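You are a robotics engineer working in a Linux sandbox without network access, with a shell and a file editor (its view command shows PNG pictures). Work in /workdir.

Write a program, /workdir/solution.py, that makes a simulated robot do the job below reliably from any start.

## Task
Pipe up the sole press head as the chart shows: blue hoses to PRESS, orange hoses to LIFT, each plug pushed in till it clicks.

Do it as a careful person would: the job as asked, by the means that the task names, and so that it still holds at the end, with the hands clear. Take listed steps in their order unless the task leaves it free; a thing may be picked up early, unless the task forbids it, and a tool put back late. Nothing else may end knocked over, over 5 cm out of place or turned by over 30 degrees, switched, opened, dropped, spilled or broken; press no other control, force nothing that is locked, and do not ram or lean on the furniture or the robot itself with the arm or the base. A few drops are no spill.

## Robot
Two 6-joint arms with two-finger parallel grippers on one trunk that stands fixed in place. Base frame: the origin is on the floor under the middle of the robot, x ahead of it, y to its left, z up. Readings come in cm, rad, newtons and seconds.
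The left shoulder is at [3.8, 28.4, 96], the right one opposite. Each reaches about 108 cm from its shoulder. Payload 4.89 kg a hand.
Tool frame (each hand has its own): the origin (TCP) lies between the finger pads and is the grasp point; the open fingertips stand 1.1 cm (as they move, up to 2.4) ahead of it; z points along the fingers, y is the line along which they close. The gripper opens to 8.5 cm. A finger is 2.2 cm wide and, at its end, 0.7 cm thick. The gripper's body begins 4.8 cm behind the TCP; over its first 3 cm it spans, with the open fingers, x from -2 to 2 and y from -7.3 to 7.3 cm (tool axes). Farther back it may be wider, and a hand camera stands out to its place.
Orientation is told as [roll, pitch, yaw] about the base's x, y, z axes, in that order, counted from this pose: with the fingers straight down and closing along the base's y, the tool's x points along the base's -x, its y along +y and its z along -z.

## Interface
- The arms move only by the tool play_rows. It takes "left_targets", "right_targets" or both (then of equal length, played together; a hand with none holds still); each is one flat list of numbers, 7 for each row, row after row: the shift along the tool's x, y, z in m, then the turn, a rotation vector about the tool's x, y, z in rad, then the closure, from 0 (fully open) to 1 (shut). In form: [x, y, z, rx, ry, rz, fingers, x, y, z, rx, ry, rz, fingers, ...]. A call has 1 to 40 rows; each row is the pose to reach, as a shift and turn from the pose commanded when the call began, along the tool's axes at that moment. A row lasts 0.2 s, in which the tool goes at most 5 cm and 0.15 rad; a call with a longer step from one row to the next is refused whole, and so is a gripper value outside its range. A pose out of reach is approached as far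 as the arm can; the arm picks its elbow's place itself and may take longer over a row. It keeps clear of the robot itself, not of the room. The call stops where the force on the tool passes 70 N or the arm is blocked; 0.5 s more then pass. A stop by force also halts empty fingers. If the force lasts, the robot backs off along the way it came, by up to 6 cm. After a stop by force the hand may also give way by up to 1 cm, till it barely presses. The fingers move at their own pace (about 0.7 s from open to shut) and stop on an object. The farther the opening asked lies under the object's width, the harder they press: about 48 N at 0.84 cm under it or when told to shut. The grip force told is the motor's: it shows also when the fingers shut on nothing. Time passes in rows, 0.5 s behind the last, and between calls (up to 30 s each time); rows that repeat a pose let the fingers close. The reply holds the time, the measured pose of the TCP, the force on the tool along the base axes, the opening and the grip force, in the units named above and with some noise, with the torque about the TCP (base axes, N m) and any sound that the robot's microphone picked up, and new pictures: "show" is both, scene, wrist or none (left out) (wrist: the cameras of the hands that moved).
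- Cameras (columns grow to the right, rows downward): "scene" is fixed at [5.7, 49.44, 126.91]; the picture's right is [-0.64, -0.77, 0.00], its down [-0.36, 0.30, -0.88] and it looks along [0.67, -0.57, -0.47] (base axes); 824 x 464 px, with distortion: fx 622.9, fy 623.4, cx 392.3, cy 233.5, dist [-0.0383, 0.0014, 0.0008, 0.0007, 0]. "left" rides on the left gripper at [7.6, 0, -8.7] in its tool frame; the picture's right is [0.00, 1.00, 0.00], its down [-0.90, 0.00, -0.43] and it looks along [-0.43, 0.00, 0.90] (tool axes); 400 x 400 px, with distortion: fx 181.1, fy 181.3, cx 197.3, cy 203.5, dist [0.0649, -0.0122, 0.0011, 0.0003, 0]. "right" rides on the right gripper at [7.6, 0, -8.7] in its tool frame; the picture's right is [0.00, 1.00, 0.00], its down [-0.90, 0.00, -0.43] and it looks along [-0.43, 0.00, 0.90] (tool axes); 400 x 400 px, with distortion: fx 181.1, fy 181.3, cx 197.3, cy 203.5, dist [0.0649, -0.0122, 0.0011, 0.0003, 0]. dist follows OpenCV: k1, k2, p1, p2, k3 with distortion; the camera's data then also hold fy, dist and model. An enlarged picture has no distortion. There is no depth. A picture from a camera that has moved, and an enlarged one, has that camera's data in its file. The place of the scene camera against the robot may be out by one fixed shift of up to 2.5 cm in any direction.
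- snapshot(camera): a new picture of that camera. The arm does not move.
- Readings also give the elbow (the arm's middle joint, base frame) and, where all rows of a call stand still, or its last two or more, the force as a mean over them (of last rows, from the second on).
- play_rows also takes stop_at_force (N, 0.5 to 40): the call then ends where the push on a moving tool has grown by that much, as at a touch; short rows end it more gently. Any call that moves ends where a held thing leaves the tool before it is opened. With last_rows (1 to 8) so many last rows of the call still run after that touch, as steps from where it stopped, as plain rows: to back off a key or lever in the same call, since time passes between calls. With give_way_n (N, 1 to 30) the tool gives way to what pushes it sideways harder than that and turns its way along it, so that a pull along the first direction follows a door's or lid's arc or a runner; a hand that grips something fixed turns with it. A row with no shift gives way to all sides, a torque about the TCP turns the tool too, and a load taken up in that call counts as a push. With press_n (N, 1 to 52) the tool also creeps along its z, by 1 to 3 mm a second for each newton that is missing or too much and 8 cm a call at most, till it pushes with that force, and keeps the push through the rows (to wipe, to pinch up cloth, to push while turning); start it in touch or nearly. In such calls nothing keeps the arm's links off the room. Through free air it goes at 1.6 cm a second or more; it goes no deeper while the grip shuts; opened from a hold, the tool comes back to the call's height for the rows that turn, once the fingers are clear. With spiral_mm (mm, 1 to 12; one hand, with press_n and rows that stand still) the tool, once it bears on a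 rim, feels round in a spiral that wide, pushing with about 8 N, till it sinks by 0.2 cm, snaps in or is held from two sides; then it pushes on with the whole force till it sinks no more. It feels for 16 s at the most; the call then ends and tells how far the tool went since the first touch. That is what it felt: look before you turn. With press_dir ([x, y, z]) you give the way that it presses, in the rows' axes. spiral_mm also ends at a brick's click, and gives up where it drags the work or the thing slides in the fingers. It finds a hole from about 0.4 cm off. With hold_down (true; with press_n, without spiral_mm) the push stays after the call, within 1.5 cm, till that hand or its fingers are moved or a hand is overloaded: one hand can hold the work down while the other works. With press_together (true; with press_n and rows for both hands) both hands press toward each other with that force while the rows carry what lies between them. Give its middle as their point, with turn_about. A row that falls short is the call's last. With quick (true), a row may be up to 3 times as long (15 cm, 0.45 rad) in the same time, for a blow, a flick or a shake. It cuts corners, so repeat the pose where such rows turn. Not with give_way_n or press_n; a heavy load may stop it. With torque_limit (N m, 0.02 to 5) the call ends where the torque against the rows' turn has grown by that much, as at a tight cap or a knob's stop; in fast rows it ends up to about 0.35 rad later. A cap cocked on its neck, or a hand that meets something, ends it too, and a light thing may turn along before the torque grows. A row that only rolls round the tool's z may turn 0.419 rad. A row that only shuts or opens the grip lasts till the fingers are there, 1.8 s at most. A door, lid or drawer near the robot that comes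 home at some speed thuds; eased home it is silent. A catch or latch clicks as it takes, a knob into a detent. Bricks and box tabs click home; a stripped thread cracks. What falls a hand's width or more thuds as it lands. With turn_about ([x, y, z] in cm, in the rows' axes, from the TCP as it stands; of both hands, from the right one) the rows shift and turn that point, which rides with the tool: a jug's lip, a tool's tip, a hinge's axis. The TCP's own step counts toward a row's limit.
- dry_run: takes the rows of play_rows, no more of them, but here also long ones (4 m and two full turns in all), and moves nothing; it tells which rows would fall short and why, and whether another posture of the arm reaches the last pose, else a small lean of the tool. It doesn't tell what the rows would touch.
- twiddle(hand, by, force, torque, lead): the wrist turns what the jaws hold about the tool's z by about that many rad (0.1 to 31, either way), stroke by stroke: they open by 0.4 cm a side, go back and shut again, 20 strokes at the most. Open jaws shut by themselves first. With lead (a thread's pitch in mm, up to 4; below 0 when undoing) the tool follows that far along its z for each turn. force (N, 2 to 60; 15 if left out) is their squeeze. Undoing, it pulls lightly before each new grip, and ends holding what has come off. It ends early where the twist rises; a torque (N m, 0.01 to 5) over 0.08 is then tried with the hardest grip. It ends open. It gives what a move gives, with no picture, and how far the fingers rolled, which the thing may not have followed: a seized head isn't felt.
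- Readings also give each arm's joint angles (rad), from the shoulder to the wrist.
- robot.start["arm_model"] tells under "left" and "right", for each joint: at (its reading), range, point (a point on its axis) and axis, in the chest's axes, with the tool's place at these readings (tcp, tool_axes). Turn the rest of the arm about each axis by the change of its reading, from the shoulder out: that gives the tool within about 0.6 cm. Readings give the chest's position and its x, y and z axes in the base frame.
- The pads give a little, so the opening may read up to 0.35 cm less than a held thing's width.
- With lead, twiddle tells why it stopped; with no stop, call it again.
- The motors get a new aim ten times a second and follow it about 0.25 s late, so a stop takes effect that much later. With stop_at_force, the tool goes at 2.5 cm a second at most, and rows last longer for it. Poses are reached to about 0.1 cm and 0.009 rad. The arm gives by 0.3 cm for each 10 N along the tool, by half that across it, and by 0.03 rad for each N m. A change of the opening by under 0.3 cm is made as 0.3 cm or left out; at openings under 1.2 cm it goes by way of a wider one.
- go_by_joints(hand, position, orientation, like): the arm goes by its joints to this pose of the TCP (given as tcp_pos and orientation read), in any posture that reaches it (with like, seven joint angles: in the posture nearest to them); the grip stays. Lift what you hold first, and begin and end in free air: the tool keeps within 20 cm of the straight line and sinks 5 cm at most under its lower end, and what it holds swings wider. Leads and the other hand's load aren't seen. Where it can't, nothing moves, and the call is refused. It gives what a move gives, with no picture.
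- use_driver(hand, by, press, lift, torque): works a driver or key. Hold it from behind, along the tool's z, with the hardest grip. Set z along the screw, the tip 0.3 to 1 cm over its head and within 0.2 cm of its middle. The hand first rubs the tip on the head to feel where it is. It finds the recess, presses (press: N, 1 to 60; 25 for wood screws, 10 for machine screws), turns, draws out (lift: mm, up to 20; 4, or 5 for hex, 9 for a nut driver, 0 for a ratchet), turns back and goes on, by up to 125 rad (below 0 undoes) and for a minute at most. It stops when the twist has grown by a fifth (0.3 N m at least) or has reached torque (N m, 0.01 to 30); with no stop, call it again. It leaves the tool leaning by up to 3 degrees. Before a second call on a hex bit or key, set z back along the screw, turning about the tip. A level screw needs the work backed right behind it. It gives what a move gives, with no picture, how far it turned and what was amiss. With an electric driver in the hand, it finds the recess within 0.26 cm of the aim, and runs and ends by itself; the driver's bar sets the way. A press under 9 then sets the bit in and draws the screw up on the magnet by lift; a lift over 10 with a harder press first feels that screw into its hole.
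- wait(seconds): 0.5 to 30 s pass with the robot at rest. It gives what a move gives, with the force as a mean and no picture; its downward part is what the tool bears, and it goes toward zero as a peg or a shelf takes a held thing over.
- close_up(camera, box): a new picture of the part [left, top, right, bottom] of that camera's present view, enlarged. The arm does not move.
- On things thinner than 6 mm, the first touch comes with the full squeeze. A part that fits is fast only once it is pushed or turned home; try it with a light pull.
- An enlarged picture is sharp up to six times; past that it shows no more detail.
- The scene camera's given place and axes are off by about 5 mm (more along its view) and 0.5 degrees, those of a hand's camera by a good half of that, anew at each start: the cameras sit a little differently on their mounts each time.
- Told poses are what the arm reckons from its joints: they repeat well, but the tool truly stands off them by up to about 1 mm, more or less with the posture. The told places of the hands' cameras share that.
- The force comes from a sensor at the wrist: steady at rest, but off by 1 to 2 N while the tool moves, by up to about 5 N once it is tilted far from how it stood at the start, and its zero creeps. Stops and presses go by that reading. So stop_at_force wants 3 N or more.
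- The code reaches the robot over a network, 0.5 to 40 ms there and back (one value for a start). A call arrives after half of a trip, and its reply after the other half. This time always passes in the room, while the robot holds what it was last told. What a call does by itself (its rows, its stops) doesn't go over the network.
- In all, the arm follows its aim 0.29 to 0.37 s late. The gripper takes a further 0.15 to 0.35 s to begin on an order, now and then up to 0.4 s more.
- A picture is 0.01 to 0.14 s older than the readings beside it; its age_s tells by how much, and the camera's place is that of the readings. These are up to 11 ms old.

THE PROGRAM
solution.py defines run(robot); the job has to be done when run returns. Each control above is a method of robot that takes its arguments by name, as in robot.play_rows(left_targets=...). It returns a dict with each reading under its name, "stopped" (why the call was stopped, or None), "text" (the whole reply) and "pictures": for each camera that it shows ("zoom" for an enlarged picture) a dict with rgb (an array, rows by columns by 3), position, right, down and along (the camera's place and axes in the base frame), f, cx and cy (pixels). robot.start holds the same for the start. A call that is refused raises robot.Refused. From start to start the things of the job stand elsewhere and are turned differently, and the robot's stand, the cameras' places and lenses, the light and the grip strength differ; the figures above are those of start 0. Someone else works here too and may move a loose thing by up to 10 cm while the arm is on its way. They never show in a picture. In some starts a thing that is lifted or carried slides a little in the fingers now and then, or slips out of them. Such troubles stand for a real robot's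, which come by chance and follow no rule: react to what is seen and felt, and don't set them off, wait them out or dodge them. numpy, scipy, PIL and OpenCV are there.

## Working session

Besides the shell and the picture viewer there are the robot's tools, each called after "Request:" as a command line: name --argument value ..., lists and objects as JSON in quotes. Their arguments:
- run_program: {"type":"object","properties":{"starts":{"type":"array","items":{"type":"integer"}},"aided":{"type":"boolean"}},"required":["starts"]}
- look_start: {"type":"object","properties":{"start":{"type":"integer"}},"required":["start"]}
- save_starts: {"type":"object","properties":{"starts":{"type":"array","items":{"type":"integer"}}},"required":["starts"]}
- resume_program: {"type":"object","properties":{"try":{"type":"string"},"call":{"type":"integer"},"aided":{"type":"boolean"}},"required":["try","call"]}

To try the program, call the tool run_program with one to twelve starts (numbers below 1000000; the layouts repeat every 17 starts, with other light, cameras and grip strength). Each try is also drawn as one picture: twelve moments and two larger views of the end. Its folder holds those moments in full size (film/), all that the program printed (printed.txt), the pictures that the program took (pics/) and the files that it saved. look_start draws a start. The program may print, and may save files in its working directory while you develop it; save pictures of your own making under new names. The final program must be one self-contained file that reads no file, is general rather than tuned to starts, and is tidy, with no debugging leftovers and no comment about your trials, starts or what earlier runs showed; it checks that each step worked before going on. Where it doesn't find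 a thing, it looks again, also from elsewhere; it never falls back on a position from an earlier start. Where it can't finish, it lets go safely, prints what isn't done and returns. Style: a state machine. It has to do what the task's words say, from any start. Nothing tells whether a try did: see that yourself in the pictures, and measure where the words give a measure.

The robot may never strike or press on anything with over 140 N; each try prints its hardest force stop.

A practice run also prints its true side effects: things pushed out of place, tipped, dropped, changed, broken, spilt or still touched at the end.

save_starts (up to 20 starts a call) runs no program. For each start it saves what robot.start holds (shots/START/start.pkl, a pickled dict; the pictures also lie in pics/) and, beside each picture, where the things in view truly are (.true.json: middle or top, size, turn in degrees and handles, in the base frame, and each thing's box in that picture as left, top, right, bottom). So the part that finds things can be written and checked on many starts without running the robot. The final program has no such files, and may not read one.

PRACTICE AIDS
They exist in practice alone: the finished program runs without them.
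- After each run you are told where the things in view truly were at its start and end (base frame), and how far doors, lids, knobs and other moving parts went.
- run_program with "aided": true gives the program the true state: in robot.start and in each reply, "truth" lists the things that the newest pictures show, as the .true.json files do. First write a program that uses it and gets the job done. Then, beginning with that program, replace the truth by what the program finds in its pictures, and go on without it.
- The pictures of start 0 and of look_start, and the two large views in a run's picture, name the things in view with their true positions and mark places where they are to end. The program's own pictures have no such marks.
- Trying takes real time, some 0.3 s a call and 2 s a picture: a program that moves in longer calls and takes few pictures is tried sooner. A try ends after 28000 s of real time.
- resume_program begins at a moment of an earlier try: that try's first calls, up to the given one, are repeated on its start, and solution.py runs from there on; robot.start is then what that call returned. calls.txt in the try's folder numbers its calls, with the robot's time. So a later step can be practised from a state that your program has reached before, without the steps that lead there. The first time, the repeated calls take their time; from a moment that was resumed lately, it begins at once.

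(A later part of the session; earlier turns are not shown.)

Request:
run_program --starts '[1700,1718,1736,1754,1772,1790,1808,1826,1844,1862,1880,1898]'

```text
start 1700: the program ran to its end; ended at 1044 s after 488 calls; force stops 0; side effects: none; picture: runs/022_start1700/film.png
truly, at the start (base frame, cm): blue air hose middle [64.7, 34.2, 74.4]; blue hose plug middle [63.7, 23.6, 74.7], turned -111.0 degrees; blue hose plug middle [68.6, 24.2, 74.7], turned -36.0 degrees; blue air hose middle [73.5, -32.6, 74.4]; blue hose plug middle [75.9, -22.3, 74.7], turned -147.0 degrees; blue hose plug middle [80.4, -24.5, 74.7], turned -70.0 degrees; orange air hose middle [74.2, 33.8, 74.4]; orange hose plug middle [72.7, 23.2, 74.7], turned -39.0 degrees; orange hose plug middle [77.7, 23.7, 74.7], turned -59.0 degrees; blue air hose middle [100.9, 31.3, 74.4]; blue hose plug middle [95.2, 22.3, 74.7], turned -138.0 degrees; blue hose plug middle [99.9, 20.7, 74.7], turned -63.0 degrees; orange air hose middle [64.3, -31.3, 74.4]; orange hose plug middle [64.2, -20.6, 74.7], turned -60.0 degrees; orange hose plug middle [69.1, -21.8, 74.7], turned -85.0 degrees; orange air hose middle [90.2, -37.3, 74.4]
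truly, at the end (base frame, cm): blue air hose middle [76.3, 7.1, 88.0]; blue hose plug middle [68.5, 6.6, 80.7], turned 109.0 degrees; blue hose plug middle [77.5, 0.0, 82.3], turned -58.0 degrees; blue air hose middle [71.7, 9.3, 91.2]; blue hose plug middle [77.5, 12.0, 82.3], turned 124.0 degrees; blue hose plug middle [68.5, 11.0, 80.7], turned -166.0 degrees; orange air hose middle [78.6, -6.1, 89.1]; orange hose plug middle [86.0, 0.0, 82.3], turned 26.0 degrees; orange hose plug middle [68.5, -6.6, 80.7], turned -127.0 degrees; blue air hose middle [73.8, -5.4, 91.1]; blue hose plug middle [68.5, -2.2, 80.7], turned 117.0 degrees; blue hose plug middle [77.5, -12.0, 82.3], turned -59.0 degrees; orange air hose middle [77.2, -13.9, 90.5]; orange hose plug middle [68.5, -11.0, 80.8], turned -155.0 degrees; orange hose plug middle [86.0, -12.0, 82.3], turned -91.0 degrees; orange air hose middle [79.0, 3.8, 88.3]
All six hoses are in as the chart shows, and each plug has clicked.

start 1718: the program ran to its end; ended at 1071 s after 488 calls; force stops 0; side effects: none; picture: runs/022_start1718/film.png
truly, at the start (base frame, cm): blue air hose middle [72.5, 34.6, 74.4]; blue hose plug middle [65.5, 26.5, 74.7], turned -144.0 degrees; blue hose plug middle [70.0, 24.1, 74.7], turned -71.0 degrees; blue air hose middle [78.2, -32.9, 74.4]; blue hose plug middle [76.3, -22.5, 74.7], turned -124.0 degrees; blue hose plug middle [81.2, -22.7, 74.7], turned -47.0 degrees; orange air hose middle [81.2, 37.5, 74.4]; orange hose plug middle [75.3, 28.6, 74.7], turned -58.0 degrees; orange hose plug middle [79.9, 26.8, 74.7], turned -111.0 degrees; blue air hose middle [84.7, 30.6, 74.4]; blue hose plug middle [81.0, 20.1, 74.7], turned 20.0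 degrees; blue hose plug middle [85.9, 21.2, 74.7], turned -149.0 degrees; orange air hose middle [67.1, -30.7, 74.4]; orange hose plug middle [65.8, -20.2, 74.7], turned -53.0 degrees; orange hose plug middle [70.8, -20.7, 74.7], turned -79.0 degrees; orange air hose middle [91.9, -34.7, 74.4]
truly, at the end (base frame, cm): blue air hose middle [73.8, 5.7, 90.9]; blue hose plug middle [68.5, 6.6, 80.7], turned 104.0 degrees; blue hose plug middle [77.5, 0.0, 82.3], turned -48.0 degrees; blue air hose middle [71.5, 9.8, 91.3]; blue hose plug middle [77.5, 12.0, 82.3], turned 129.0 degrees; blue hose plug middle [68.4, 11.0, 80.7], turned -164.0 degrees; orange air hose middle [78.7, -6.3, 88.8]; orange hose plug middle [86.0, 0.0, 82.3], turned 29.0 degrees; orange hose plug middle [68.5, -6.6, 80.7], turned -138.0 degrees; blue air hose middle [73.4, -3.9, 90.4]; blue hose plug middle [77.5, -12.0, 82.3], turned 18.0 degrees; blue hose plug middle [68.5, -2.2, 80.7], turned -20.0 degrees; orange air hose middle [77.5, 5.6, 90.3]; orange hose plug middle [86.0, 12.0, 82.4], turned 132.0 degrees; orange hose plug middle [68.5, 2.2, 80.7], turned -159.0 degrees; orange air hose middle [77.7, -9.6, 90.3]
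All six hoses are in as the chart shows, and each plug has clicked.

start 1736: the program ran to its end; ended at 1081 s after 485 calls; force stops 0; side effects: none; picture: runs/022_start1736/film.png
truly, at the start (base frame, cm): blue air hose middle [72.0, 29.0, 74.6]; blue hose plug middle [66.0, 20.0, 74.7], turned 3.0 degrees; blue hose plug middle [70.8, 18.5, 74.7], turned -31.0 degrees; blue air hose middle [77.3, -38.5, 74.4]; blue hose plug middle [74.8, -28.2, 74.7], turned -121.0 degrees; blue hose plug middle [79.8, -28.2, 74.7], turned -44.0 degrees; orange air hose middle [77.1, 32.0, 74.6]; orange hose plug middle [75.1, 21.3, 74.7], turned -90.0 degrees; orange hose plug middle [80.1, 22.0, 74.7], turned -23.0 degrees; blue air hose middle [95.8, 26.8, 74.4]; blue hose plug middle [90.5, 17.5, 74.7], turned -135.0 degrees; blue hose plug middle [95.3, 16.1, 74.7], turned -60.0 degrees; orange air hose middle [64.1, -42.1, 74.4]; orange hose plug middle [64.1, -31.4, 74.7], turned -60.0 degrees; orange hose plug middle [69.0, -32.6, 74.7], turned -86.0 degrees; orange air hose middle [89.1, -35.1, 74.4]
truly, at the end (base frame, cm): blue air hose middle [74.6, -9.9, 90.6]; blue hose plug middle [68.5, -7.2, 80.7], turned 95.0 degrees; blue hose plug middle [77.5, -17.0, 82.3], turned -47.0 degrees; blue air hose middle [74.3, 0.4, 91.0]; blue hose plug middle [77.5, -5.0, 82.3], turned 147.0 degrees; blue hose plug middle [68.5, 1.6, 80.7], turned -44.0 degrees; orange air hose middle [77.0, -13.7, 90.0]; orange hose plug middle [86.0, -17.0, 82.3], turned 46.0 degrees; orange hose plug middle [68.5, -16.0, 80.7], turned -39.0 degrees; blue air hose middle [72.9, 5.1, 91.5]; blue hose plug middle [77.5, 7.0, 82.3], turned 18.0 degrees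; blue hose plug middle [68.5, 6.0, 80.7], turned -138.0 degrees; orange air hose middle [79.1, -12.4, 87.1]; orange hose plug middle [68.5, -11.6, 80.7], turned 74.0 degrees; orange hose plug middle [86.0, -5.0, 82.3], turned -123.0 degrees; orange air hose middle [78.9, -1.1, 88.4]
All six hoses are in as the chart shows, and each plug has clicked.

start 1754: the program ran to its end; ended at 1109 s after 520 calls; force stops 0; side effects: none; picture: runs/022_start1754/film.png
truly, at the start (base frame, cm): blue air hose middle [76.1, 38.5, 74.6]; blue hose plug middle [70.8, 29.2, 74.7], turned 160.0 degrees; blue hose plug middle [75.5, 27.8, 74.7], turned -110.0 degrees; blue air hose middle [79.8, -35.6, 74.4]; blue hose plug middle [79.3, -25.0, 74.7], turned -132.0 degrees; blue hose plug middle [84.2, -25.9, 74.7], turned -54.0 degrees; orange air hose middle [81.7, 38.5, 74.6]; orange hose plug middle [79.8, 28.0, 74.7], turned -1.0 degrees; orange hose plug middle [84.7, 28.3, 74.7], turned 11.0 degrees; blue air hose middle [101.6, 33.9, 74.4]; blue hose plug middle [98.6, 23.6, 74.7], turned -121.0 degrees; blue hose plug middle [103.6, 23.3, 74.7], turned -46.0 degrees; orange air hose middle [70.9, -32.1, 74.4]; orange hose plug middle [69.8, -21.5, 74.7], turned -55.0 degrees; orange hose plug middle [74.8, -22.2, 74.7], turned -80.0 degrees; orange air hose middle [103.8, -34.0, 74.4]
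truly, at the end (base frame, cm): blue air hose middle [79.8, -4.6, 90.4]; blue hose plug middle [73.5, -2.2, 80.7], turned 108.0 degrees; blue hose plug middle [82.5, -12.0, 82.3], turned -43.0 degrees; blue air hose middle [79.3, 5.2, 91.1]; blue hose plug middle [82.5, 0.0, 82.3], turned 148.0 degrees; blue hose plug middle [73.5, 6.6, 80.7], turned -50.0 degrees; orange air hose middle [82.3, -8.3, 89.9]; orange hose plug middle [91.0, -12.0, 82.3], turned 92.0 degrees; orange hose plug middle [73.5, -11.0, 80.7], turned -43.0 degrees; blue air hose middle [78.2, 10.5, 91.5]; blue hose plug middle [82.5, 12.0, 82.3], turned 43.0 degrees; blue hose plug middle [73.6, 11.0, 80.7], turned -139.0 degrees; orange air hose middle [82.2, 6.0, 90.3]; orange hose plug middle [91.0, 12.0, 82.3], turned 132.0 degrees; orange hose plug middle [73.5, 2.2, 80.7], turned -168.0 degrees; orange air hose middle [84.0, -7.2, 87.4]
All six hoses are in as the chart shows, and each plug has clicked.

start 1772: the program ran to its end; ended at 1046 s after 488 calls; force stops 0; side effects: none; picture: runs/022_start1772/film.png
truly, at the start (base frame, cm): blue air hose middle [77.0, 39.2, 74.7]; blue hose plug middle [71.0, 30.6, 74.7], turned 156.0 degrees; blue hose plug middle [75.5, 28.3, 74.7], turned -113.0 degrees; blue air hose middle [78.5, -28.5, 74.4]; blue hose plug middle [79.9, -17.9, 74.7], turned -142.0 degrees; blue hose plug middle [84.6, -19.7, 74.7], turned -65.0 degrees; orange air hose middle [81.2, 39.7, 74.4]; orange hose plug middle [81.6, 29.3, 74.7], turned -55.0 degrees; orange hose plug middle [85.4, 29.9, 74.7], turned 7.0 degrees; blue air hose middle [99.6, 39.4, 74.4]; blue hose plug middle [97.7, 28.9, 74.7], turned -115.0 degrees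; blue hose plug middle [102.7, 29.2, 74.7], turned -40.0 degrees; orange air hose middle [69.3, -29.8, 74.4]; orange hose plug middle [69.9, -19.2, 74.7], turned -63.0 degrees; orange hose plug middle [74.7, -20.6, 74.7], turned -89.0 degrees; orange air hose middle [97.3, -30.3, 74.4]
truly, at the end (base frame, cm): blue air hose middle [79.0, 12.3, 87.3]; blue hose plug middle [73.5, 11.6, 80.7], turned 119.0 degrees; blue hose plug middle [82.5, 5.0, 82.3], turned -52.0 degrees; blue air hose middle [77.0, 15.1, 91.5]; blue hose plug middle [82.5, 17.0, 82.3], turned 132.0 degrees; blue hose plug middle [73.5, 16.0, 80.7], turned -168.0 degrees; orange air hose middle [83.5, -1.0, 89.3]; orange hose plug middle [91.0, 5.0, 82.3], turned 36.0 degrees; orange hose plug middle [73.5, -1.6, 80.7], turned -130.0 degrees; blue air hose middle [78.7, -0.4, 91.1]; blue hose plug middle [73.5, 2.8, 80.7], turned 129.0 degrees; blue hose plug middle [82.5, -7.0, 82.3], turned -59.0 degrees; orange air hose middle [82.1, -8.3, 90.7]; orange hose plug middle [73.5, -6.0, 80.7], turned -149.0 degrees; orange hose plug middle [91.0, -7.0, 82.3], turned -84.0 degrees; orange air hose middle [83.6, 9.1, 88.8]
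All six hoses are in as the chart shows, and each plug has clicked.

start 1790: the program ran to its end; ended at 1039 s after 486 calls; force stops 0; side effects: none; picture: runs/022_start1790/film.png
truly, at the start (base frame, cm): blue air hose middle [71.1, 46.6, 74.4]; blue hose plug middle [65.9, 37.2, 74.7], turned 2.0 degrees; blue hose plug middle [70.4, 36.0, 74.7], turned -54.0 degrees; blue air hose middle [72.8, -26.0, 74.4]; blue hose plug middle [74.4, -14.8, 74.7], turned 112.0 degrees; blue hose plug middle [78.6, -17.8, 74.7], turned -162.0 degrees; orange air hose middle [78.4, 48.7, 74.4]; orange hose plug middle [75.7, 38.1, 74.7], turned 92.0 degrees; orange hose plug middle [80.3, 38.5, 74.7], turned -55.0 degrees; blue air hose middle [92.0, 40.2, 74.4]; blue hose plug middle [92.2, 29.5, 74.7], turned -104.0 degrees; blue hose plug middle [97.0, 30.7, 74.7], turned -29.0 degrees; orange air hose middle [66.6, -27.2, 74.6]; orange hose plug middle [64.5, -17.0, 74.7], turned -4.0 degrees; orange hose plug middle [69.0, -16.7, 74.7], turned -27.0 degrees; orange air hose middle [88.7, -24.1, 74.4]
truly, at the end (base frame, cm): blue air hose middle [74.4, 16.4, 90.0]; blue hose plug middle [68.5, 16.6, 80.7], turned 117.0 degrees; blue hose plug middle [77.5, 10.0, 82.3], turned -56.0 degrees; blue air hose middle [74.6, 4.7, 90.8]; blue hose plug middle [77.5, -2.0, 82.3], turned 179.0 degrees; blue hose plug middle [68.5, 7.8, 80.7], turned -44.0 degrees; orange air hose middle [78.6, 3.7, 89.0]; orange hose plug middle [86.0, 10.0, 82.3], turned 37.0 degrees; orange hose plug middle [68.5, 3.4, 80.7], turned -131.0 degrees; blue air hose middle [73.4, 20.9, 91.6]; blue hose plug middle [77.5, 22.0, 82.3], turned 39.0 degrees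; blue hose plug middle [68.5, 21.0, 80.7], turned -136.0 degrees; orange air hose middle [79.0, 14.0, 88.3]; orange hose plug middle [68.5, 12.2, 80.7], turned 99.0 degrees; orange hose plug middle [86.0, 22.0, 82.3], turned -123.0 degrees; orange air hose middle [77.7, 0.6, 90.3]
All six hoses are in as the chart shows, and each plug has clicked.

start 1808: the program ran to its end; ended at 1082 s after 500 calls; force stops 0; side effects: none; picture: runs/022_start1808/film.png
truly, at the start (base frame, cm): blue air hose middle [76.7, 27.2, 74.4]; blue hose plug middle [69.2, 19.5, 74.7], turned -125.0 degrees; blue hose plug middle [73.5, 16.9, 74.7], turned 25.0 degrees; blue air hose middle [81.9, -38.1, 74.6]; blue hose plug middle [79.6, -27.6, 74.7], turned 146.0 degrees; blue hose plug middle [84.6, -27.9, 74.7], turned 167.0 degrees; orange air hose middle [77.8, 28.9, 74.9]; orange hose plug middle [79.0, 18.2, 74.7], turned -70.0 degrees; orange hose plug middle [83.7, 20.0, 74.7], turned -71.0 degrees; blue air hose middle [91.7, 30.5, 74.4]; blue hose plug middle [94.8, 20.3, 74.7], turned -89.0 degrees; blue hose plug middle [99.1, 22.8, 74.7], turned -14.0 degrees; orange air hose middle [78.5, -45.8, 74.4]; orange hose plug middle [76.5, -35.4, 74.7], turned -54.0 degrees; orange hose plug middle [81.5, -35.6, 74.7], turned -7.0 degrees; orange air hose middle [99.5, -40.6, 74.4]
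truly, at the end (base frame, cm): blue air hose middle [78.1, 4.9, 91.4]; blue hose plug middle [82.5, 7.0, 82.3], turned 29.0 degrees; blue hose plug middle [73.5, 6.0, 80.7], turned -137.0 degrees; blue air hose middle [79.4, 0.3, 91.0]; blue hose plug middle [82.5, -5.0, 82.3], turned 139.0 degrees; blue hose plug middle [73.5, 1.6, 80.7], turned -41.0 degrees; orange air hose middle [84.0, -11.9, 88.1]; orange hose plug middle [91.0, -5.0, 82.3], turned 25.0 degrees; orange hose plug middle [73.5, -11.6, 80.7], turned -140.0 degrees; blue air hose middle [79.0, -10.2, 91.0]; blue hose plug middle [73.5, -7.2, 80.7], turned 118.0 degrees; blue hose plug middle [82.5, -17.0, 82.4], turned -60.0 degrees; orange air hose middle [83.9, -1.2, 88.6]; orange hose plug middle [73.5, -2.9, 80.7], turned 58.0 degrees; orange hose plug middle [91.0, 7.0, 82.3], turned -131.0 degrees; orange air hose middle [82.5, -15.0, 90.4]
All six hoses are in as the chart shows, and each plug has clicked.

start 1826: the program ran to its end; ended at 1121 s after 498 calls; force stops 0; side effects: none; picture: runs/022_start1826/film.png
truly, at the start (base frame, cm): blue air hose middle [68.4, 38.8, 74.4]; blue hose plug middle [65.0, 28.7, 74.7], turned -123.0 degrees; blue hose plug middle [70.0, 28.3, 74.7], turned -48.0 degrees; blue air hose middle [73.5, -25.8, 74.4]; blue hose plug middle [74.4, -15.2, 74.7], turned -140.0 degrees; blue hose plug middle [79.1, -16.8, 74.7], turned -62.0 degrees; orange air hose middle [79.3, 36.8, 74.4]; orange hose plug middle [75.3, 26.9, 74.7], turned -53.0 degrees; orange hose plug middle [80.2, 26.1, 74.7], turned -73.0 degrees; blue air hose middle [86.1, 40.9, 74.4]; blue hose plug middle [86.3, 30.2, 74.7], turned -104.0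 degrees; blue hose plug middle [91.1, 31.4, 74.7], turned -29.0 degrees; orange air hose middle [64.0, -24.6, 74.4]; orange hose plug middle [65.2, -14.0, 74.7], turned -66.0 degrees; orange hose plug middle [69.9, -15.6, 74.7], turned -91.0 degrees; orange air hose middle [87.7, -25.3, 74.4]
truly, at the end (base frame, cm): blue air hose middle [74.4, 11.3, 90.1]; blue hose plug middle [68.5, 11.6, 80.7], turned 109.0 degrees; blue hose plug middle [77.5, 5.0, 82.3], turned -56.0 degrees; blue air hose middle [73.1, -3.6, 91.0]; blue hose plug middle [68.5, 2.8, 80.7], turned -156.0 degrees; blue hose plug middle [77.5, -7.0, 82.3], turned -61.0 degrees; orange air hose middle [76.8, 13.0, 90.5]; orange hose plug middle [68.5, 7.2, 80.7], turned -24.0 degrees; orange hose plug middle [86.0, 17.0, 82.3], turned -87.0 degrees; blue air hose middle [73.3, 15.8, 91.6]; blue hose plug middle [77.5, 17.0, 82.3], turned 29.0 degrees; blue hose plug middle [68.4, 16.0, 80.8], turned -137.0 degrees; orange air hose middle [77.2, -7.7, 90.9]; orange hose plug middle [68.5, -6.0, 80.7], turned -156.0 degrees; orange hose plug middle [86.0, -7.0, 82.3], turned -65.0 degrees; orange air hose middle [77.3, -0.1, 90.1]
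All six hoses are in as the chart shows, and each plug has clicked.

start 1844: the program ran to its end; ended at 1085 s after 497 calls; force stops 0; side effects: none; picture: runs/022_start1844/film.png
truly, at the start (base frame, cm): blue air hose middle [69.0, 27.3, 74.4]; blue hose plug middle [63.7, 18.0, 74.7], turned -135.0 degrees; blue hose plug middle [68.5, 16.6, 74.7], turned -60.0 degrees; blue air hose middle [74.0, -40.2, 74.4]; blue hose plug middle [73.7, -29.5, 74.7], turned -133.0 degrees; blue hose plug middle [78.5, -30.6, 74.7], turned -55.0 degrees; orange air hose middle [76.8, 25.8, 74.4]; orange hose plug middle [75.2, 15.2, 74.7], turned -39.0 degrees; orange hose plug middle [80.2, 15.6, 74.7], turned -60.0 degrees; blue air hose middle [90.4, 19.6, 74.4]; blue hose plug middle [91.5, 9.0, 74.7], turned -99.0 degrees; blue hose plug middle [96.2, 10.6, 74.7], turned -24.0 degrees; orange air hose middle [63.3, -44.9, 74.4]; orange hose plug middle [65.2, -34.4, 74.7], turned -45.0 degrees; orange hose plug middle [69.8, -36.4, 74.7], turned -97.0 degrees; orange air hose middle [92.0, -42.2, 74.4]
truly, at the end (base frame, cm): blue air hose middle [73.8, -4.2, 90.8]; blue hose plug middle [68.5, -3.4, 80.7], turned 82.0 degrees; blue hose plug middle [77.5, -10.0, 82.3], turned -47.0 degrees; blue air hose middle [73.7, -1.6, 90.8]; blue hose plug middle [68.5, 1.0, 80.8], turned 61.0 degrees; blue hose plug middle [77.5, 2.0, 82.3], turned -119.0 degrees; orange air hose middle [78.1, -15.9, 89.7]; orange hose plug middle [86.0, -10.0, 82.3], turned 12.0 degrees; orange hose plug middle [68.5, -16.6, 80.7], turned -138.0 degrees; blue air hose middle [72.8, -15.7, 91.3]; blue hose plug middle [77.5, -22.0, 82.3], turned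 44.0 degrees; blue hose plug middle [68.5, -12.2, 80.7], turned -41.0 degrees; orange air hose middle [76.9, -23.7, 90.5]; orange hose plug middle [68.5, -21.0, 80.7], turned -147.0 degrees; orange hose plug middle [86.0, -22.0, 82.3], turned -105.0 degrees; orange air hose middle [77.0, -3.5, 90.5]
All six hoses are in as the chart shows, and each plug has clicked.

start 1862: the program ran to its end; ended at 1094 s after 498 calls; force stops 0; side effects: none; picture: runs/022_start1862/film.png
truly, at the start (base frame, cm): blue air hose middle [66.4, 32.9, 74.5]; blue hose plug middle [67.6, 22.1, 74.7], turned -170.0 degrees; blue hose plug middle [72.4, 24.1, 74.7], turned -70.0 degrees; blue air hose middle [75.6, -39.9, 74.6]; blue hose plug middle [75.9, -29.2, 74.7], turned -105.0 degrees; blue hose plug middle [80.7, -30.6, 74.7], turned 177.0 degrees; orange air hose middle [72.2, 24.6, 74.4]; orange hose plug middle [68.2, 14.7, 74.7], turned -96.0 degrees; orange hose plug middle [73.2, 14.0, 74.7], turned 75.0 degrees; blue air hose middle [89.0, 25.0, 74.4]; blue hose plug middle [86.0, 14.8, 74.7], turned -122.0 degrees; blue hose plug middle [91.0, 14.5, 74.7], turned -47.0 degrees; orange air hose middle [70.9, -38.1, 74.6]; orange hose plug middle [64.7, -29.8, 74.7], turned -153.0 degrees; orange hose plug middle [68.9, -27.4, 74.7], turned -150.0 degrees; orange air hose middle [97.9, -36.4, 74.4]
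truly, at the end (base frame, cm): blue air hose middle [73.1, 6.4, 91.7]; blue hose plug middle [77.5, 7.0, 82.3], turned 31.0 degrees; blue hose plug middle [68.5, 6.0, 80.7], turned 179.0 degrees; blue air hose middle [72.9, -12.5, 91.4]; blue hose plug middle [68.5, -7.2, 80.7], turned -160.0 degrees; blue hose plug middle [77.5, -17.0, 82.3], turned -89.0 degrees; orange air hose middle [78.1, 0.2, 89.9]; orange hose plug middle [86.0, 7.0, 82.3], turned 29.0 degrees; orange hose plug middle [68.5, -2.8, 80.7], turned -140.0 degrees; blue air hose middle [72.9, 0.4, 91.3]; blue hose plug middle [77.5, -5.0, 82.3], turned 50.0 degrees; blue hose plug middle [68.5, 1.6, 80.8], turned -40.0 degrees; orange air hose middle [77.4, -17.1, 90.9]; orange hose plug middle [86.0, -17.0, 82.3], turned 119.0 degrees; orange hose plug middle [68.5, -16.0, 80.7], turned 21.0 degrees; orange air hose middle [78.8, -12.2, 88.2]
All six hoses are in as the chart shows, and each plug has clicked.

start 1880: the program ran to its end; ended at 1116 s after 493 calls; force stops 0; side effects: none; picture: runs/022_start1880/film.png
truly, at the start (base frame, cm): blue air hose middle [73.1, 32.1, 74.4]; blue hose plug middle [71.0, 21.6, 74.7], turned -116.0 degrees; blue hose plug middle [76.0, 21.8, 74.7], turned -41.0 degrees; blue air hose middle [87.3, -33.7, 74.6]; blue hose plug middle [80.3, -25.7, 74.7], turned 174.0 degrees; blue hose plug middle [84.8, -23.4, 74.7], turned 179.0 degrees; orange air hose middle [84.5, 32.9, 74.4]; orange hose plug middle [81.3, 22.6, 74.7], turned -2.0 degrees; orange hose plug middle [86.0, 22.4, 74.7], turned -56.0 degrees; blue air hose middle [94.9, 36.6, 74.4]; blue hose plug middle [91.5, 26.4, 74.7], turned 165.0 degrees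; blue hose plug middle [97.2, 26.1, 74.7], turned -35.0 degrees; orange air hose middle [77.7, -29.8, 74.4]; orange hose plug middle [71.7, -21.0, 74.7], turned -20.0 degrees; orange hose plug middle [76.3, -19.3, 74.7], turned -54.0 degrees; orange air hose middle [92.2, -34.6, 74.5]
truly, at the end (base frame, cm): blue air hose middle [79.2, 6.1, 90.7]; blue hose plug middle [73.5, 6.6, 80.7], turned 115.0 degrees; blue hose plug middle [82.5, 0.0, 82.3], turned -51.0 degrees; blue air hose middle [80.0, -5.0, 90.5]; blue hose plug middle [82.5, -12.0, 82.3], turned 152.0 degrees; blue hose plug middle [73.5, -2.2, 80.7], turned -49.0 degrees; orange air hose middle [83.5, 4.6, 89.4]; orange hose plug middle [91.0, 12.0, 82.3], turned 29.0 degrees; orange hose plug middle [73.5, 2.2, 80.7], turned -139.0 degrees; blue air hose middle [78.1, 10.5, 91.5]; blue hose plug middle [82.5, 12.0, 82.3], turned 27.0 degrees; blue hose plug middle [73.5, 11.0, 80.7], turned -130.0 degrees; orange air hose middle [83.9, -7.2, 87.5]; orange hose plug middle [73.5, -6.6, 80.7], turned 80.0 degrees; orange hose plug middle [91.0, 0.0, 82.3], turned -132.0 degrees; orange air hose middle [81.9, -13.1, 90.7]
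All six hoses are in as the chart shows, and each plug has clicked.

start 1898: the program ran to its end; ended at 1115 s after 493 calls; force stops 0; side effects: none; picture: runs/022_start1898/film.png
truly, at the start (base frame, cm): blue air hose middle [74.8, 20.3, 74.4]; blue hose plug middle [69.8, 10.8, 74.7], turned -131.0 degrees; blue hose plug middle [74.7, 9.6, 74.7], turned -57.0 degrees; blue air hose middle [80.6, -46.4, 74.4]; blue hose plug middle [79.6, -35.8, 74.7], turned -129.0 degrees; blue hose plug middle [84.5, -36.4, 74.7], turned -49.0 degrees; orange air hose middle [82.3, 21.6, 74.6]; orange hose plug middle [80.0, 11.1, 74.7], turned 176.0 degrees; orange hose plug middle [85.0, 11.3, 74.7], turned 154.0 degrees; blue air hose middle [88.4, 19.3, 74.6]; blue hose plug middle [92.3, 9.3, 74.7], turned -23.0 degrees; blue hose plug middle [95.9, 11.9, 74.7], turned 37.0 degrees; orange air hose middle [71.6, -46.3, 74.4]; orange hose plug middle [68.5, -36.1, 74.7], turned -43.0 degrees; orange hose plug middle [73.5, -35.8, 74.7], turned -69.0 degrees; orange air hose middle [88.1, -39.8, 74.4]
truly, at the end (base frame, cm): blue air hose middle [78.6, -4.2, 90.9]; blue hose plug middle [73.5, -3.4, 80.7], turned 103.0 degrees; blue hose plug middle [82.5, -10.0, 82.3], turned -47.0 degrees; blue air hose middle [78.5, -2.0, 90.6]; blue hose plug middle [73.5, 1.0, 80.7], turned 41.0 degrees; blue hose plug middle [82.5, 2.0, 82.3], turned -121.0 degrees; orange air hose middle [82.4, -19.8, 90.5]; orange hose plug middle [91.0, -22.0, 82.3], turned 125.0 degrees; orange hose plug middle [73.5, -21.0, 80.7], turned -85.0 degrees; blue air hose middle [75.8, -16.7, 91.0]; blue hose plug middle [82.5, -22.0, 82.3], turned 32.0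 degrees; blue hose plug middle [73.5, -12.2, 80.7], turned 19.0 degrees; orange air hose middle [83.8, -17.2, 88.3]; orange hose plug middle [73.5, -16.6, 80.7], turned 41.0 degrees; orange hose plug middle [91.0, -10.0, 82.3], turned -112.0 degrees; orange air hose middle [83.9, -6.0, 88.5]
All six hoses are in as the chart shows, and each plug has clicked.
```

```bash
cd /workdir; ls runs | tail -15; ls runs/022_start1700; ls runs/022_start1700/film; cmp solution.py dev/solution_022.py && echo same; wc -l solution.py; cat dev/mont.py
```

```text
019_start145
020_start139
021_start132
022_start1700
022_start1718
022_start1736
022_start1754
022_start1772
022_start1790
022_start1808
022_start1826
022_start1844
022_start1862
022_start1880
022_start1898
calls.txt
film
film.png
pics
printed.txt
solution.py
00_0s.png
01_34s.png
02_100s.png
03_127s.png
04_169s.png
05_213s.png
06_320s.png
07_428s.png
08_532s.png
09_660s.png
10_911s.png
11_1044s.png
same
1643 solution.py
import sys, cv2, numpy as np
# usage: mont.py out cols scale files...
out,cols,sc=sys.argv[1],int(sys.argv[2]),float(sys.argv[3])
ims=[]
import os
for f in sys.argv[4:]:
    im=cv2.imread(f)
    if im is None: continue
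    im=cv2.resize(im,None,fx=sc,fy=sc,interpolation=cv2.INTER_CUBIC if sc>1 else cv2.INTER_AREA)
    cv2.putText(im,os.path.basename(f)[:-4],(3,14),0,.5,(0,255,0),1); ims.append(im)
H=max(i.shape[0] for i in ims);W=max(i.shape[1] for i in ims)
ims=[cv2.copyMakeBorder(i,0,H-i.shape[0],0,W-i.shape[1],0) for i in ims]
while len(ims)%cols: ims.append(ims[0]*0)
cv2.imwrite('/workdir/view/'+out+'.png',np.vstack([np.hstack(ims[i:i+cols]) for i in range(0,len(ims),cols)]))
```

View /workdir/runs/022_start1700/film.png

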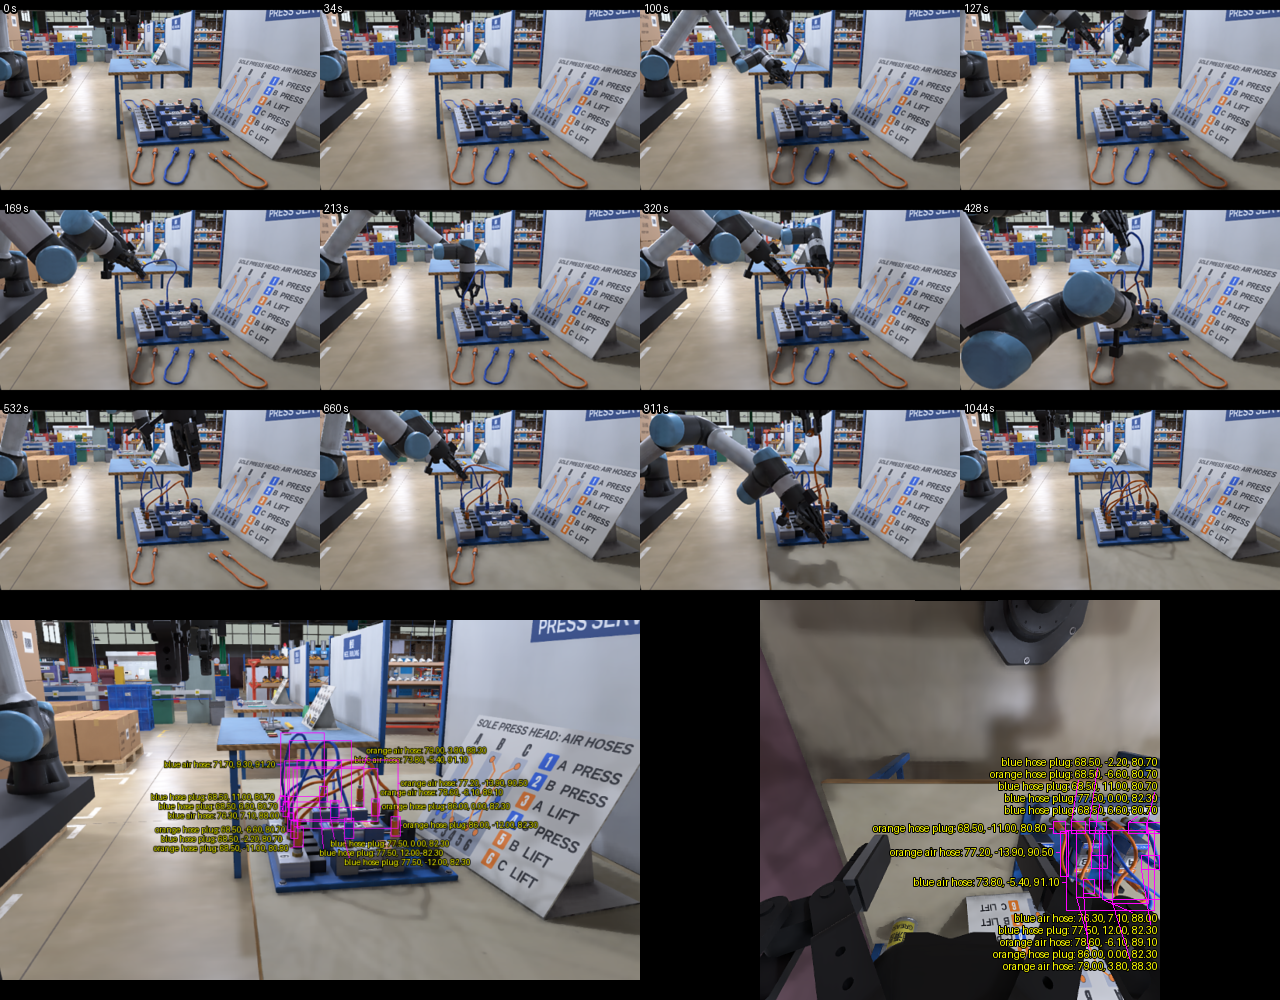

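```bash
cd /workdir; python3 -c "
import cv2,glob
print(cv2.imread('runs/022_start1700/film.png').shape, cv2.imread('runs/022_start1700/film/11_1044s.png').shape)"; ls runs/022_start1700/pics | tail -12; cat runs/022_start1700/printed.txt
```

```text
(1000, 1280, 3) (400, 640, 3)
510_zoom.json
510_zoom.png
512_zoom.json
512_zoom.png
514_zoom.json
514_zoom.png
531_zoom.json
531_zoom.png
533_zoom.json
533_zoom.png
535_zoom.json
535_zoom.png
All six hoses are in as the chart shows, and each plug has clicked.
```

```bash
cd /workdir; python3 - <<'E'
import cv2,glob,numpy as np
ims=[]
for d in sorted(glob.glob('runs/022_start*')):
    f=sorted(glob.glob(d+'/film/*.png'))[-1]
    im=cv2.imread(f)
    cv2.putText(im,d[-4:]+' '+f.split('/')[-1],(3,14),0,.5,(0,255,0),1)
    ims.append(im)
for k in range(2):
    s=ims[6*k:6*k+6]
    cv2.imwrite(f'view/end{k}.png',np.vstack([np.hstack(s[i:i+2]) for i in range(0,6,2)]))
E
```

```text
(no output)
```

View /workdir/view/end0.png

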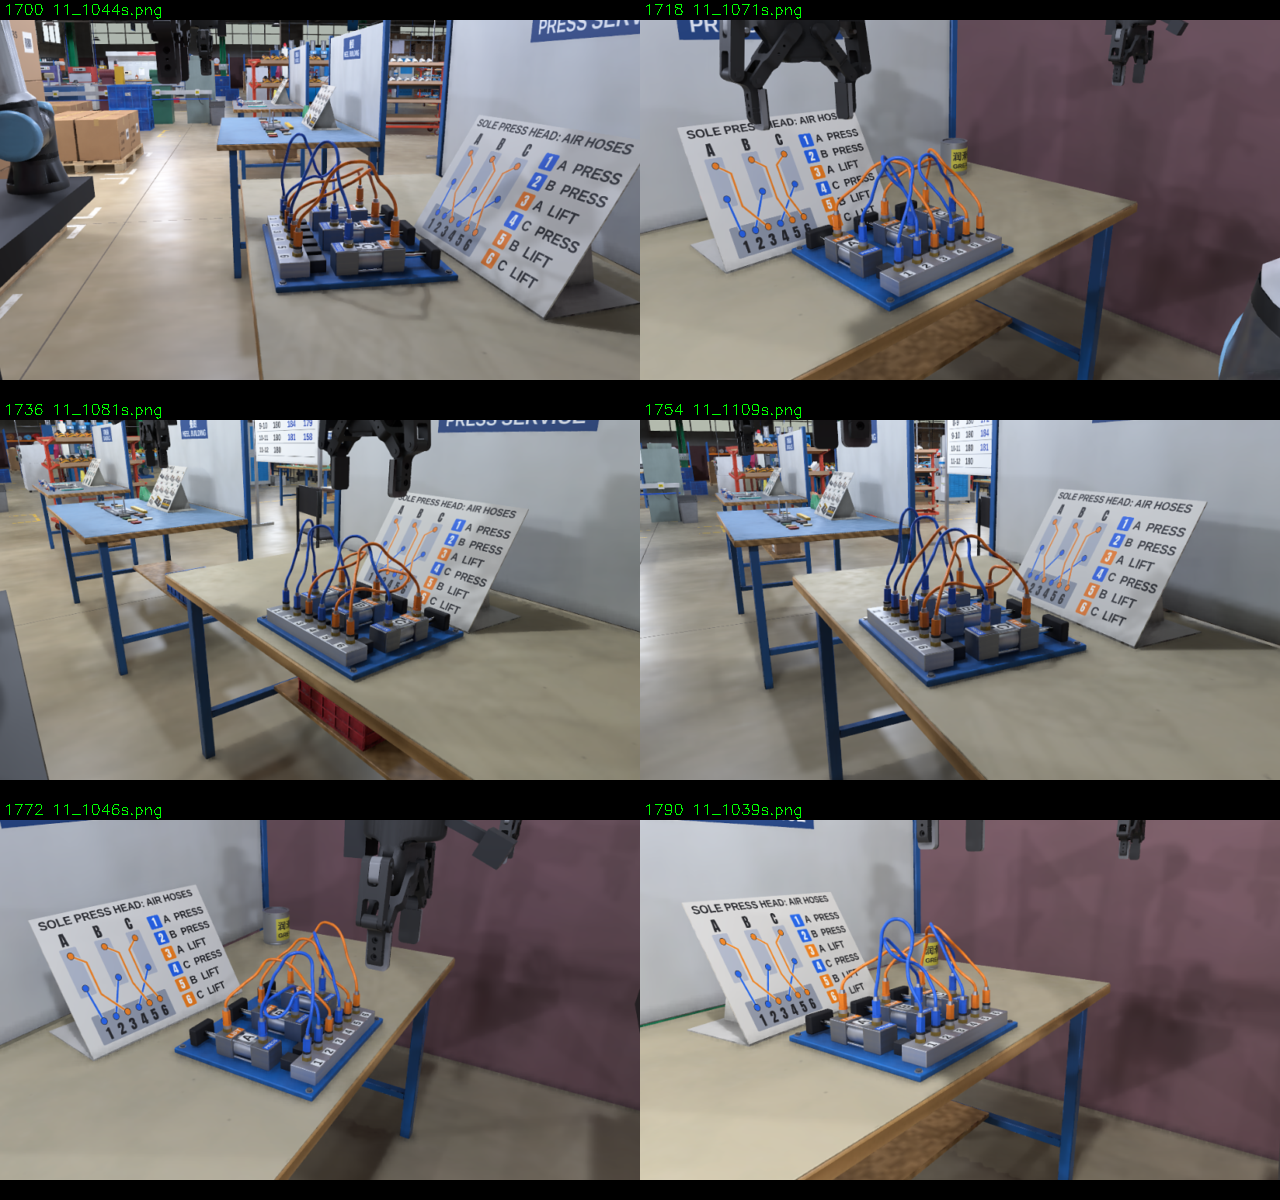

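View /workdir/view/end1.png

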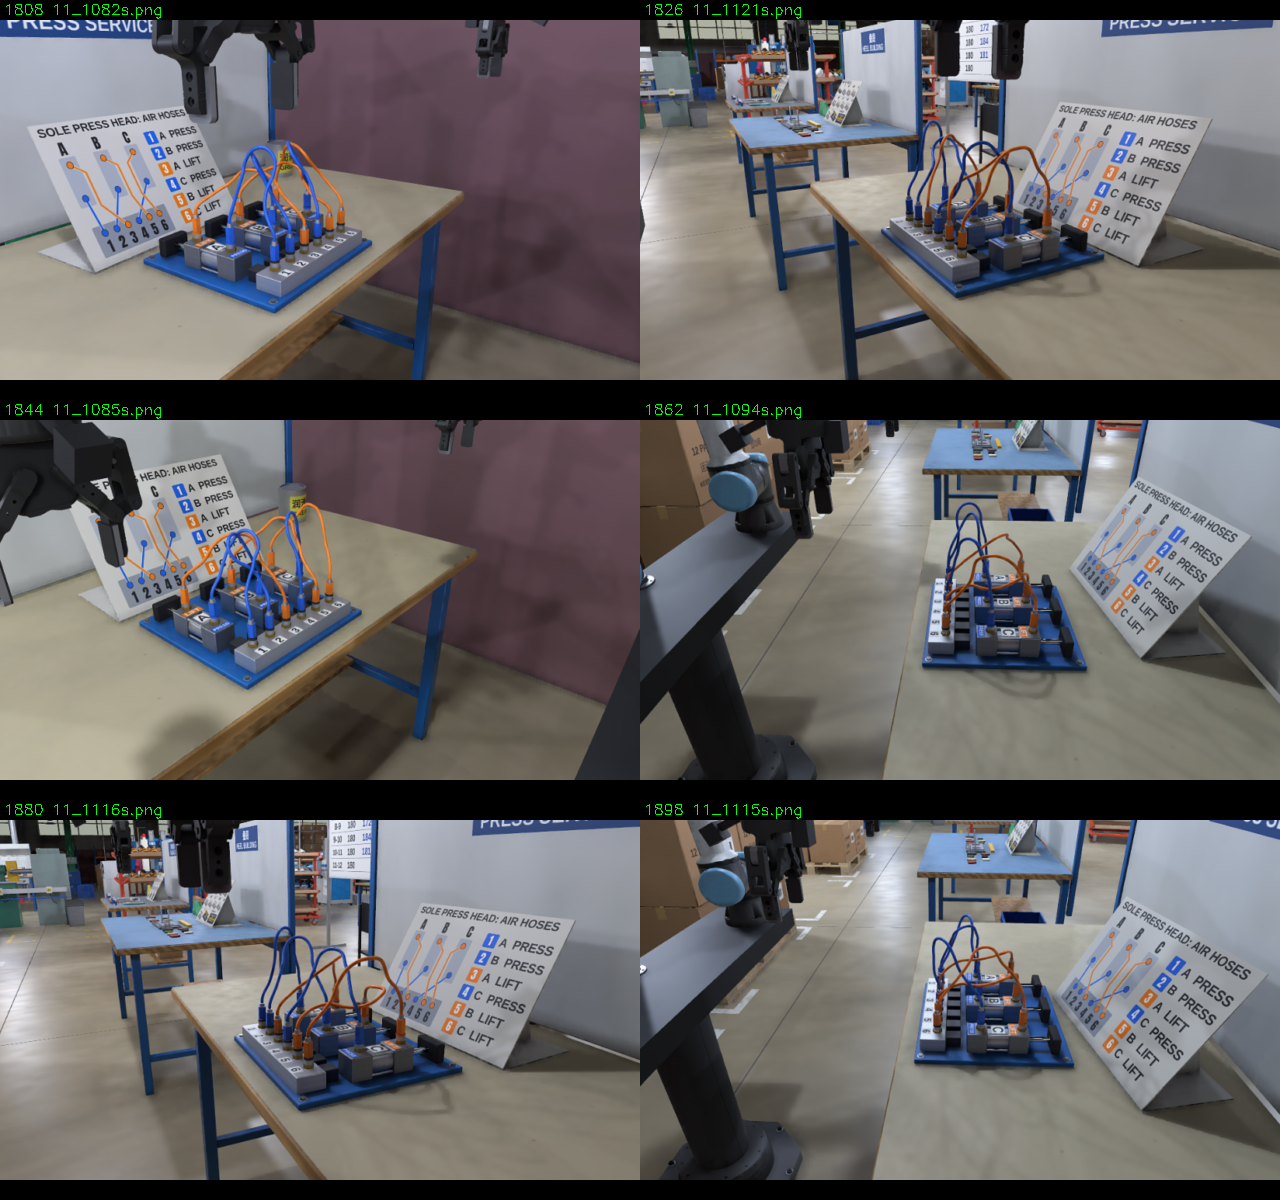

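```bash
cd /workdir; tail -25 runs/022_start1700/calls.txt | cut -c1-200; python3 - <<'E'
import cv2,glob,numpy as np
rows=[]
for d in sorted(glob.glob('runs/022_start*')):
    fs=sorted(glob.glob(d+'/pics/*.png'))[-3:]
    r=[]
    for f in fs:
        im=cv2.imread(f); print(f,im.shape)
        im=cv2.resize(im,(420,420),interpolation=cv2.INTER_AREA)
        cv2.putText(im,d[-4:]+' '+f.split('/')[-1],(3,14),0,.5,(0,255,0),1)
        r.append(im)
    rows.append(np.hstack(r))
for k in range(4):
    cv2.imwrite(f'view/z{k}.png',np.vstack(rows[3*k:3*k+3]))
E
grep -n "def inspect" -A45 solution.py
```

```text
464 999.0 s play_rows
465 999.0 s close_up
466 1000.5 s play_rows
467 1000.5 s close_up
468 1007.6 s play_rows
469 1008.7 s play_rows
470 1011.0 s play_rows
471 1013.5 s play_rows
472 1014.3 s play_rows
473 1015.1 s play_rows
474 1015.9 s play_rows
475 1016.7 s play_rows
476 1017.5 s play_rows
477 1018.7 s play_rows
478 1020.9 s play_rows
479 1025.1 s play_rows
480 1026.7 s play_rows
481 1030.5 s play_rows
482 1033.8 s play_rows
483 1033.9 s close_up
484 1037.0 s play_rows
485 1037.0 s close_up
486 1040.5 s play_rows
487 1040.5 s close_up
488 1043.8 s play_rows
runs/022_start1700/pics/531_zoom.png (400, 400, 3)
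runs/022_start1700/pics/533_zoom.png (400, 400, 3)
runs/022_start1700/pics/535_zoom.png (400, 400, 3)
runs/022_start1718/pics/532_zoom.png (400, 400, 3)
runs/022_start1718/pics/534_zoom.png (400, 400, 3)
runs/022_start1718/pics/536_zoom.png (400, 400, 3)
runs/022_start1736/pics/529_zoom.png (400, 400, 3)
runs/022_start1736/pics/531_zoom.png (400, 400, 3)
runs/022_start1736/pics/534_zoom.png (400, 400, 3)
runs/022_start1754/pics/565_zoom.png (400, 400, 3)
runs/022_start1754/pics/567_zoom.png (400, 400, 3)
runs/022_start1754/pics/570_zoom.png (400, 400, 3)
runs/022_start1772/pics/532_zoom.png (400, 400, 3)
runs/022_start1772/pics/534_zoom.png (400, 400, 3)
runs/022_start1772/pics/536_zoom.png (400, 400, 3)
runs/022_start1790/pics/532_zoom.png (400, 400, 3)
runs/022_start1790/pics/534_zoom.png (400, 400, 3)
runs/022_start1790/pics/536_zoom.png (400, 400, 3)
runs/022_start1808/pics/544_zoom.png (400, 400, 3)
runs/022_start1808/pics/546_zoom.png (400, 400, 3)
runs/022_start1808/pics/548_zoom.png (400, 400, 3)
runs/022_start1826/pics/543_zoom.png (400, 400, 3)
runs/022_start1826/pics/545_zoom.png (400, 400, 3)
runs/022_start1826/pics/547_zoom.png (400, 400, 3)
runs/022_start1844/pics/541_zoom.png (400, 400, 3)
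runs/022_start1844/pics/543_zoom.png (400, 400, 3)
runs/022_start1844/pics/545_zoom.png (400, 400, 3)
runs/022_start1862/pics/542_zoom.png (400, 400, 3)
runs/022_start1862/pics/544_zoom.png (400, 400, 3)
runs/022_start1862/pics/546_zoom.png (400, 400, 3)
runs/022_start1880/pics/538_zoom.png (400, 400, 3)
runs/022_start1880/pics/540_zoom.png (400, 400, 3)
runs/022_start1880/pics/542_zoom.png (400, 400, 3)
runs/022_start1898/pics/538_zoom.png (400, 400, 3)
runs/022_start1898/pics/540_zoom.png (400, 400, 3)
runs/022_start1898/pics/542_zoom.png (400, 400, 3)
1523:    def inspect(self):
1524-        """Look from three sides for a mouth that is bare though it was plugged, and make that link again."""
1525-        at = self.world.at
1526-        bare = []
1527-        for hand, eye, R in ((self.left, at(-12, 2, 32), leaning(0, 30)), (self.left, at(6, 26, 34), leaning(-80, 32)),
1528-                             (self.right, at(6, -26, 34), leaning(80, 32))):
1529-            hand.opening = 8.5
1530-            self.go({hand: hand.eye_at(eye, R), self.other(hand): self.parked(self.other(hand))})
1531-            view = self.look(hand, hand.head.world(MOUTHS), 3)
1532-            bare += [socket for socket, mouth in SOCKETS.items() if is_bare(view, hand.head.world(mouth))]
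1533-        self.go({hand: self.parked(hand) for hand in self.hands})
1534-        enough = 1 if self.heard('pop', self.inspected) else 2
1535-        self.inspected = len(self.sounds)
1536-        bare = [socket for socket in bare if bare.count(socket) >= enough]
1537-        loose = [link for link in self.chart if link not in self.todo and any(socket in bare for socket in link)]
1538-        if not loose:
1539-            return self.find if self.todo else None
1540-        self.link = loose[0]
1541-        self.todo.append(self.link)
1542-        self.colour = COLOUR_OF[self.link[1][1]]
1543-        self.plugged = [end for end in self.ends(self.link) if end[1] not in bare]
1544-        if not self.plugged:
1545-            self.world.links.discard(self.link)
1546-        self.repairs += 1
1547-        if self.repairs > REPAIRS_ALLOWED:
1548-            return None
1549-        return self.unplug if self.plugged else self.find
1550-
1551-    def again(self, state, trouble):
1552-        """Count a trouble; the state to go on with, unless there have been too many."""
1553-        self.trouble = trouble
1554-        self.troubles += 1
1555-        return state if self.troubles < TROUBLES_ALLOWED else self.give_up
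1556-
1557-    def leave(self, hands, height, distance):
1558-        """Bring hands up to a height over the bench, setting out in the first direction in which nothing holds them."""
1559-        lowest = min(hands, key=lambda hand: hand.aim.p[2])
1560-        x, y, z = lowest.aim.R.T
1561-        out = unit((lowest.aim.p - self.world.at(9, 0, 0)) * [1, 1, 0])
1562-        for force, way in itertools.product((10, 40), (-z, out + 0.3 * UP, UP, UP - x, UP + y - z, UP - y - z)):
1563-            rise = self.world.bench + height - lowest.aim.p[2]
1564-            first = np.clip(rise, 4, distance) * unit(way)
1565-            second = first + max(rise - first[2], 0) * UP
1566-            ways = {hand: [hand.aim.shifted(first), hand.aim.shifted(second)] for hand in hands}
1567-            with contextlib.suppress(Blocked):
1568-                self.move(ways, step=2.5, force=force)
```

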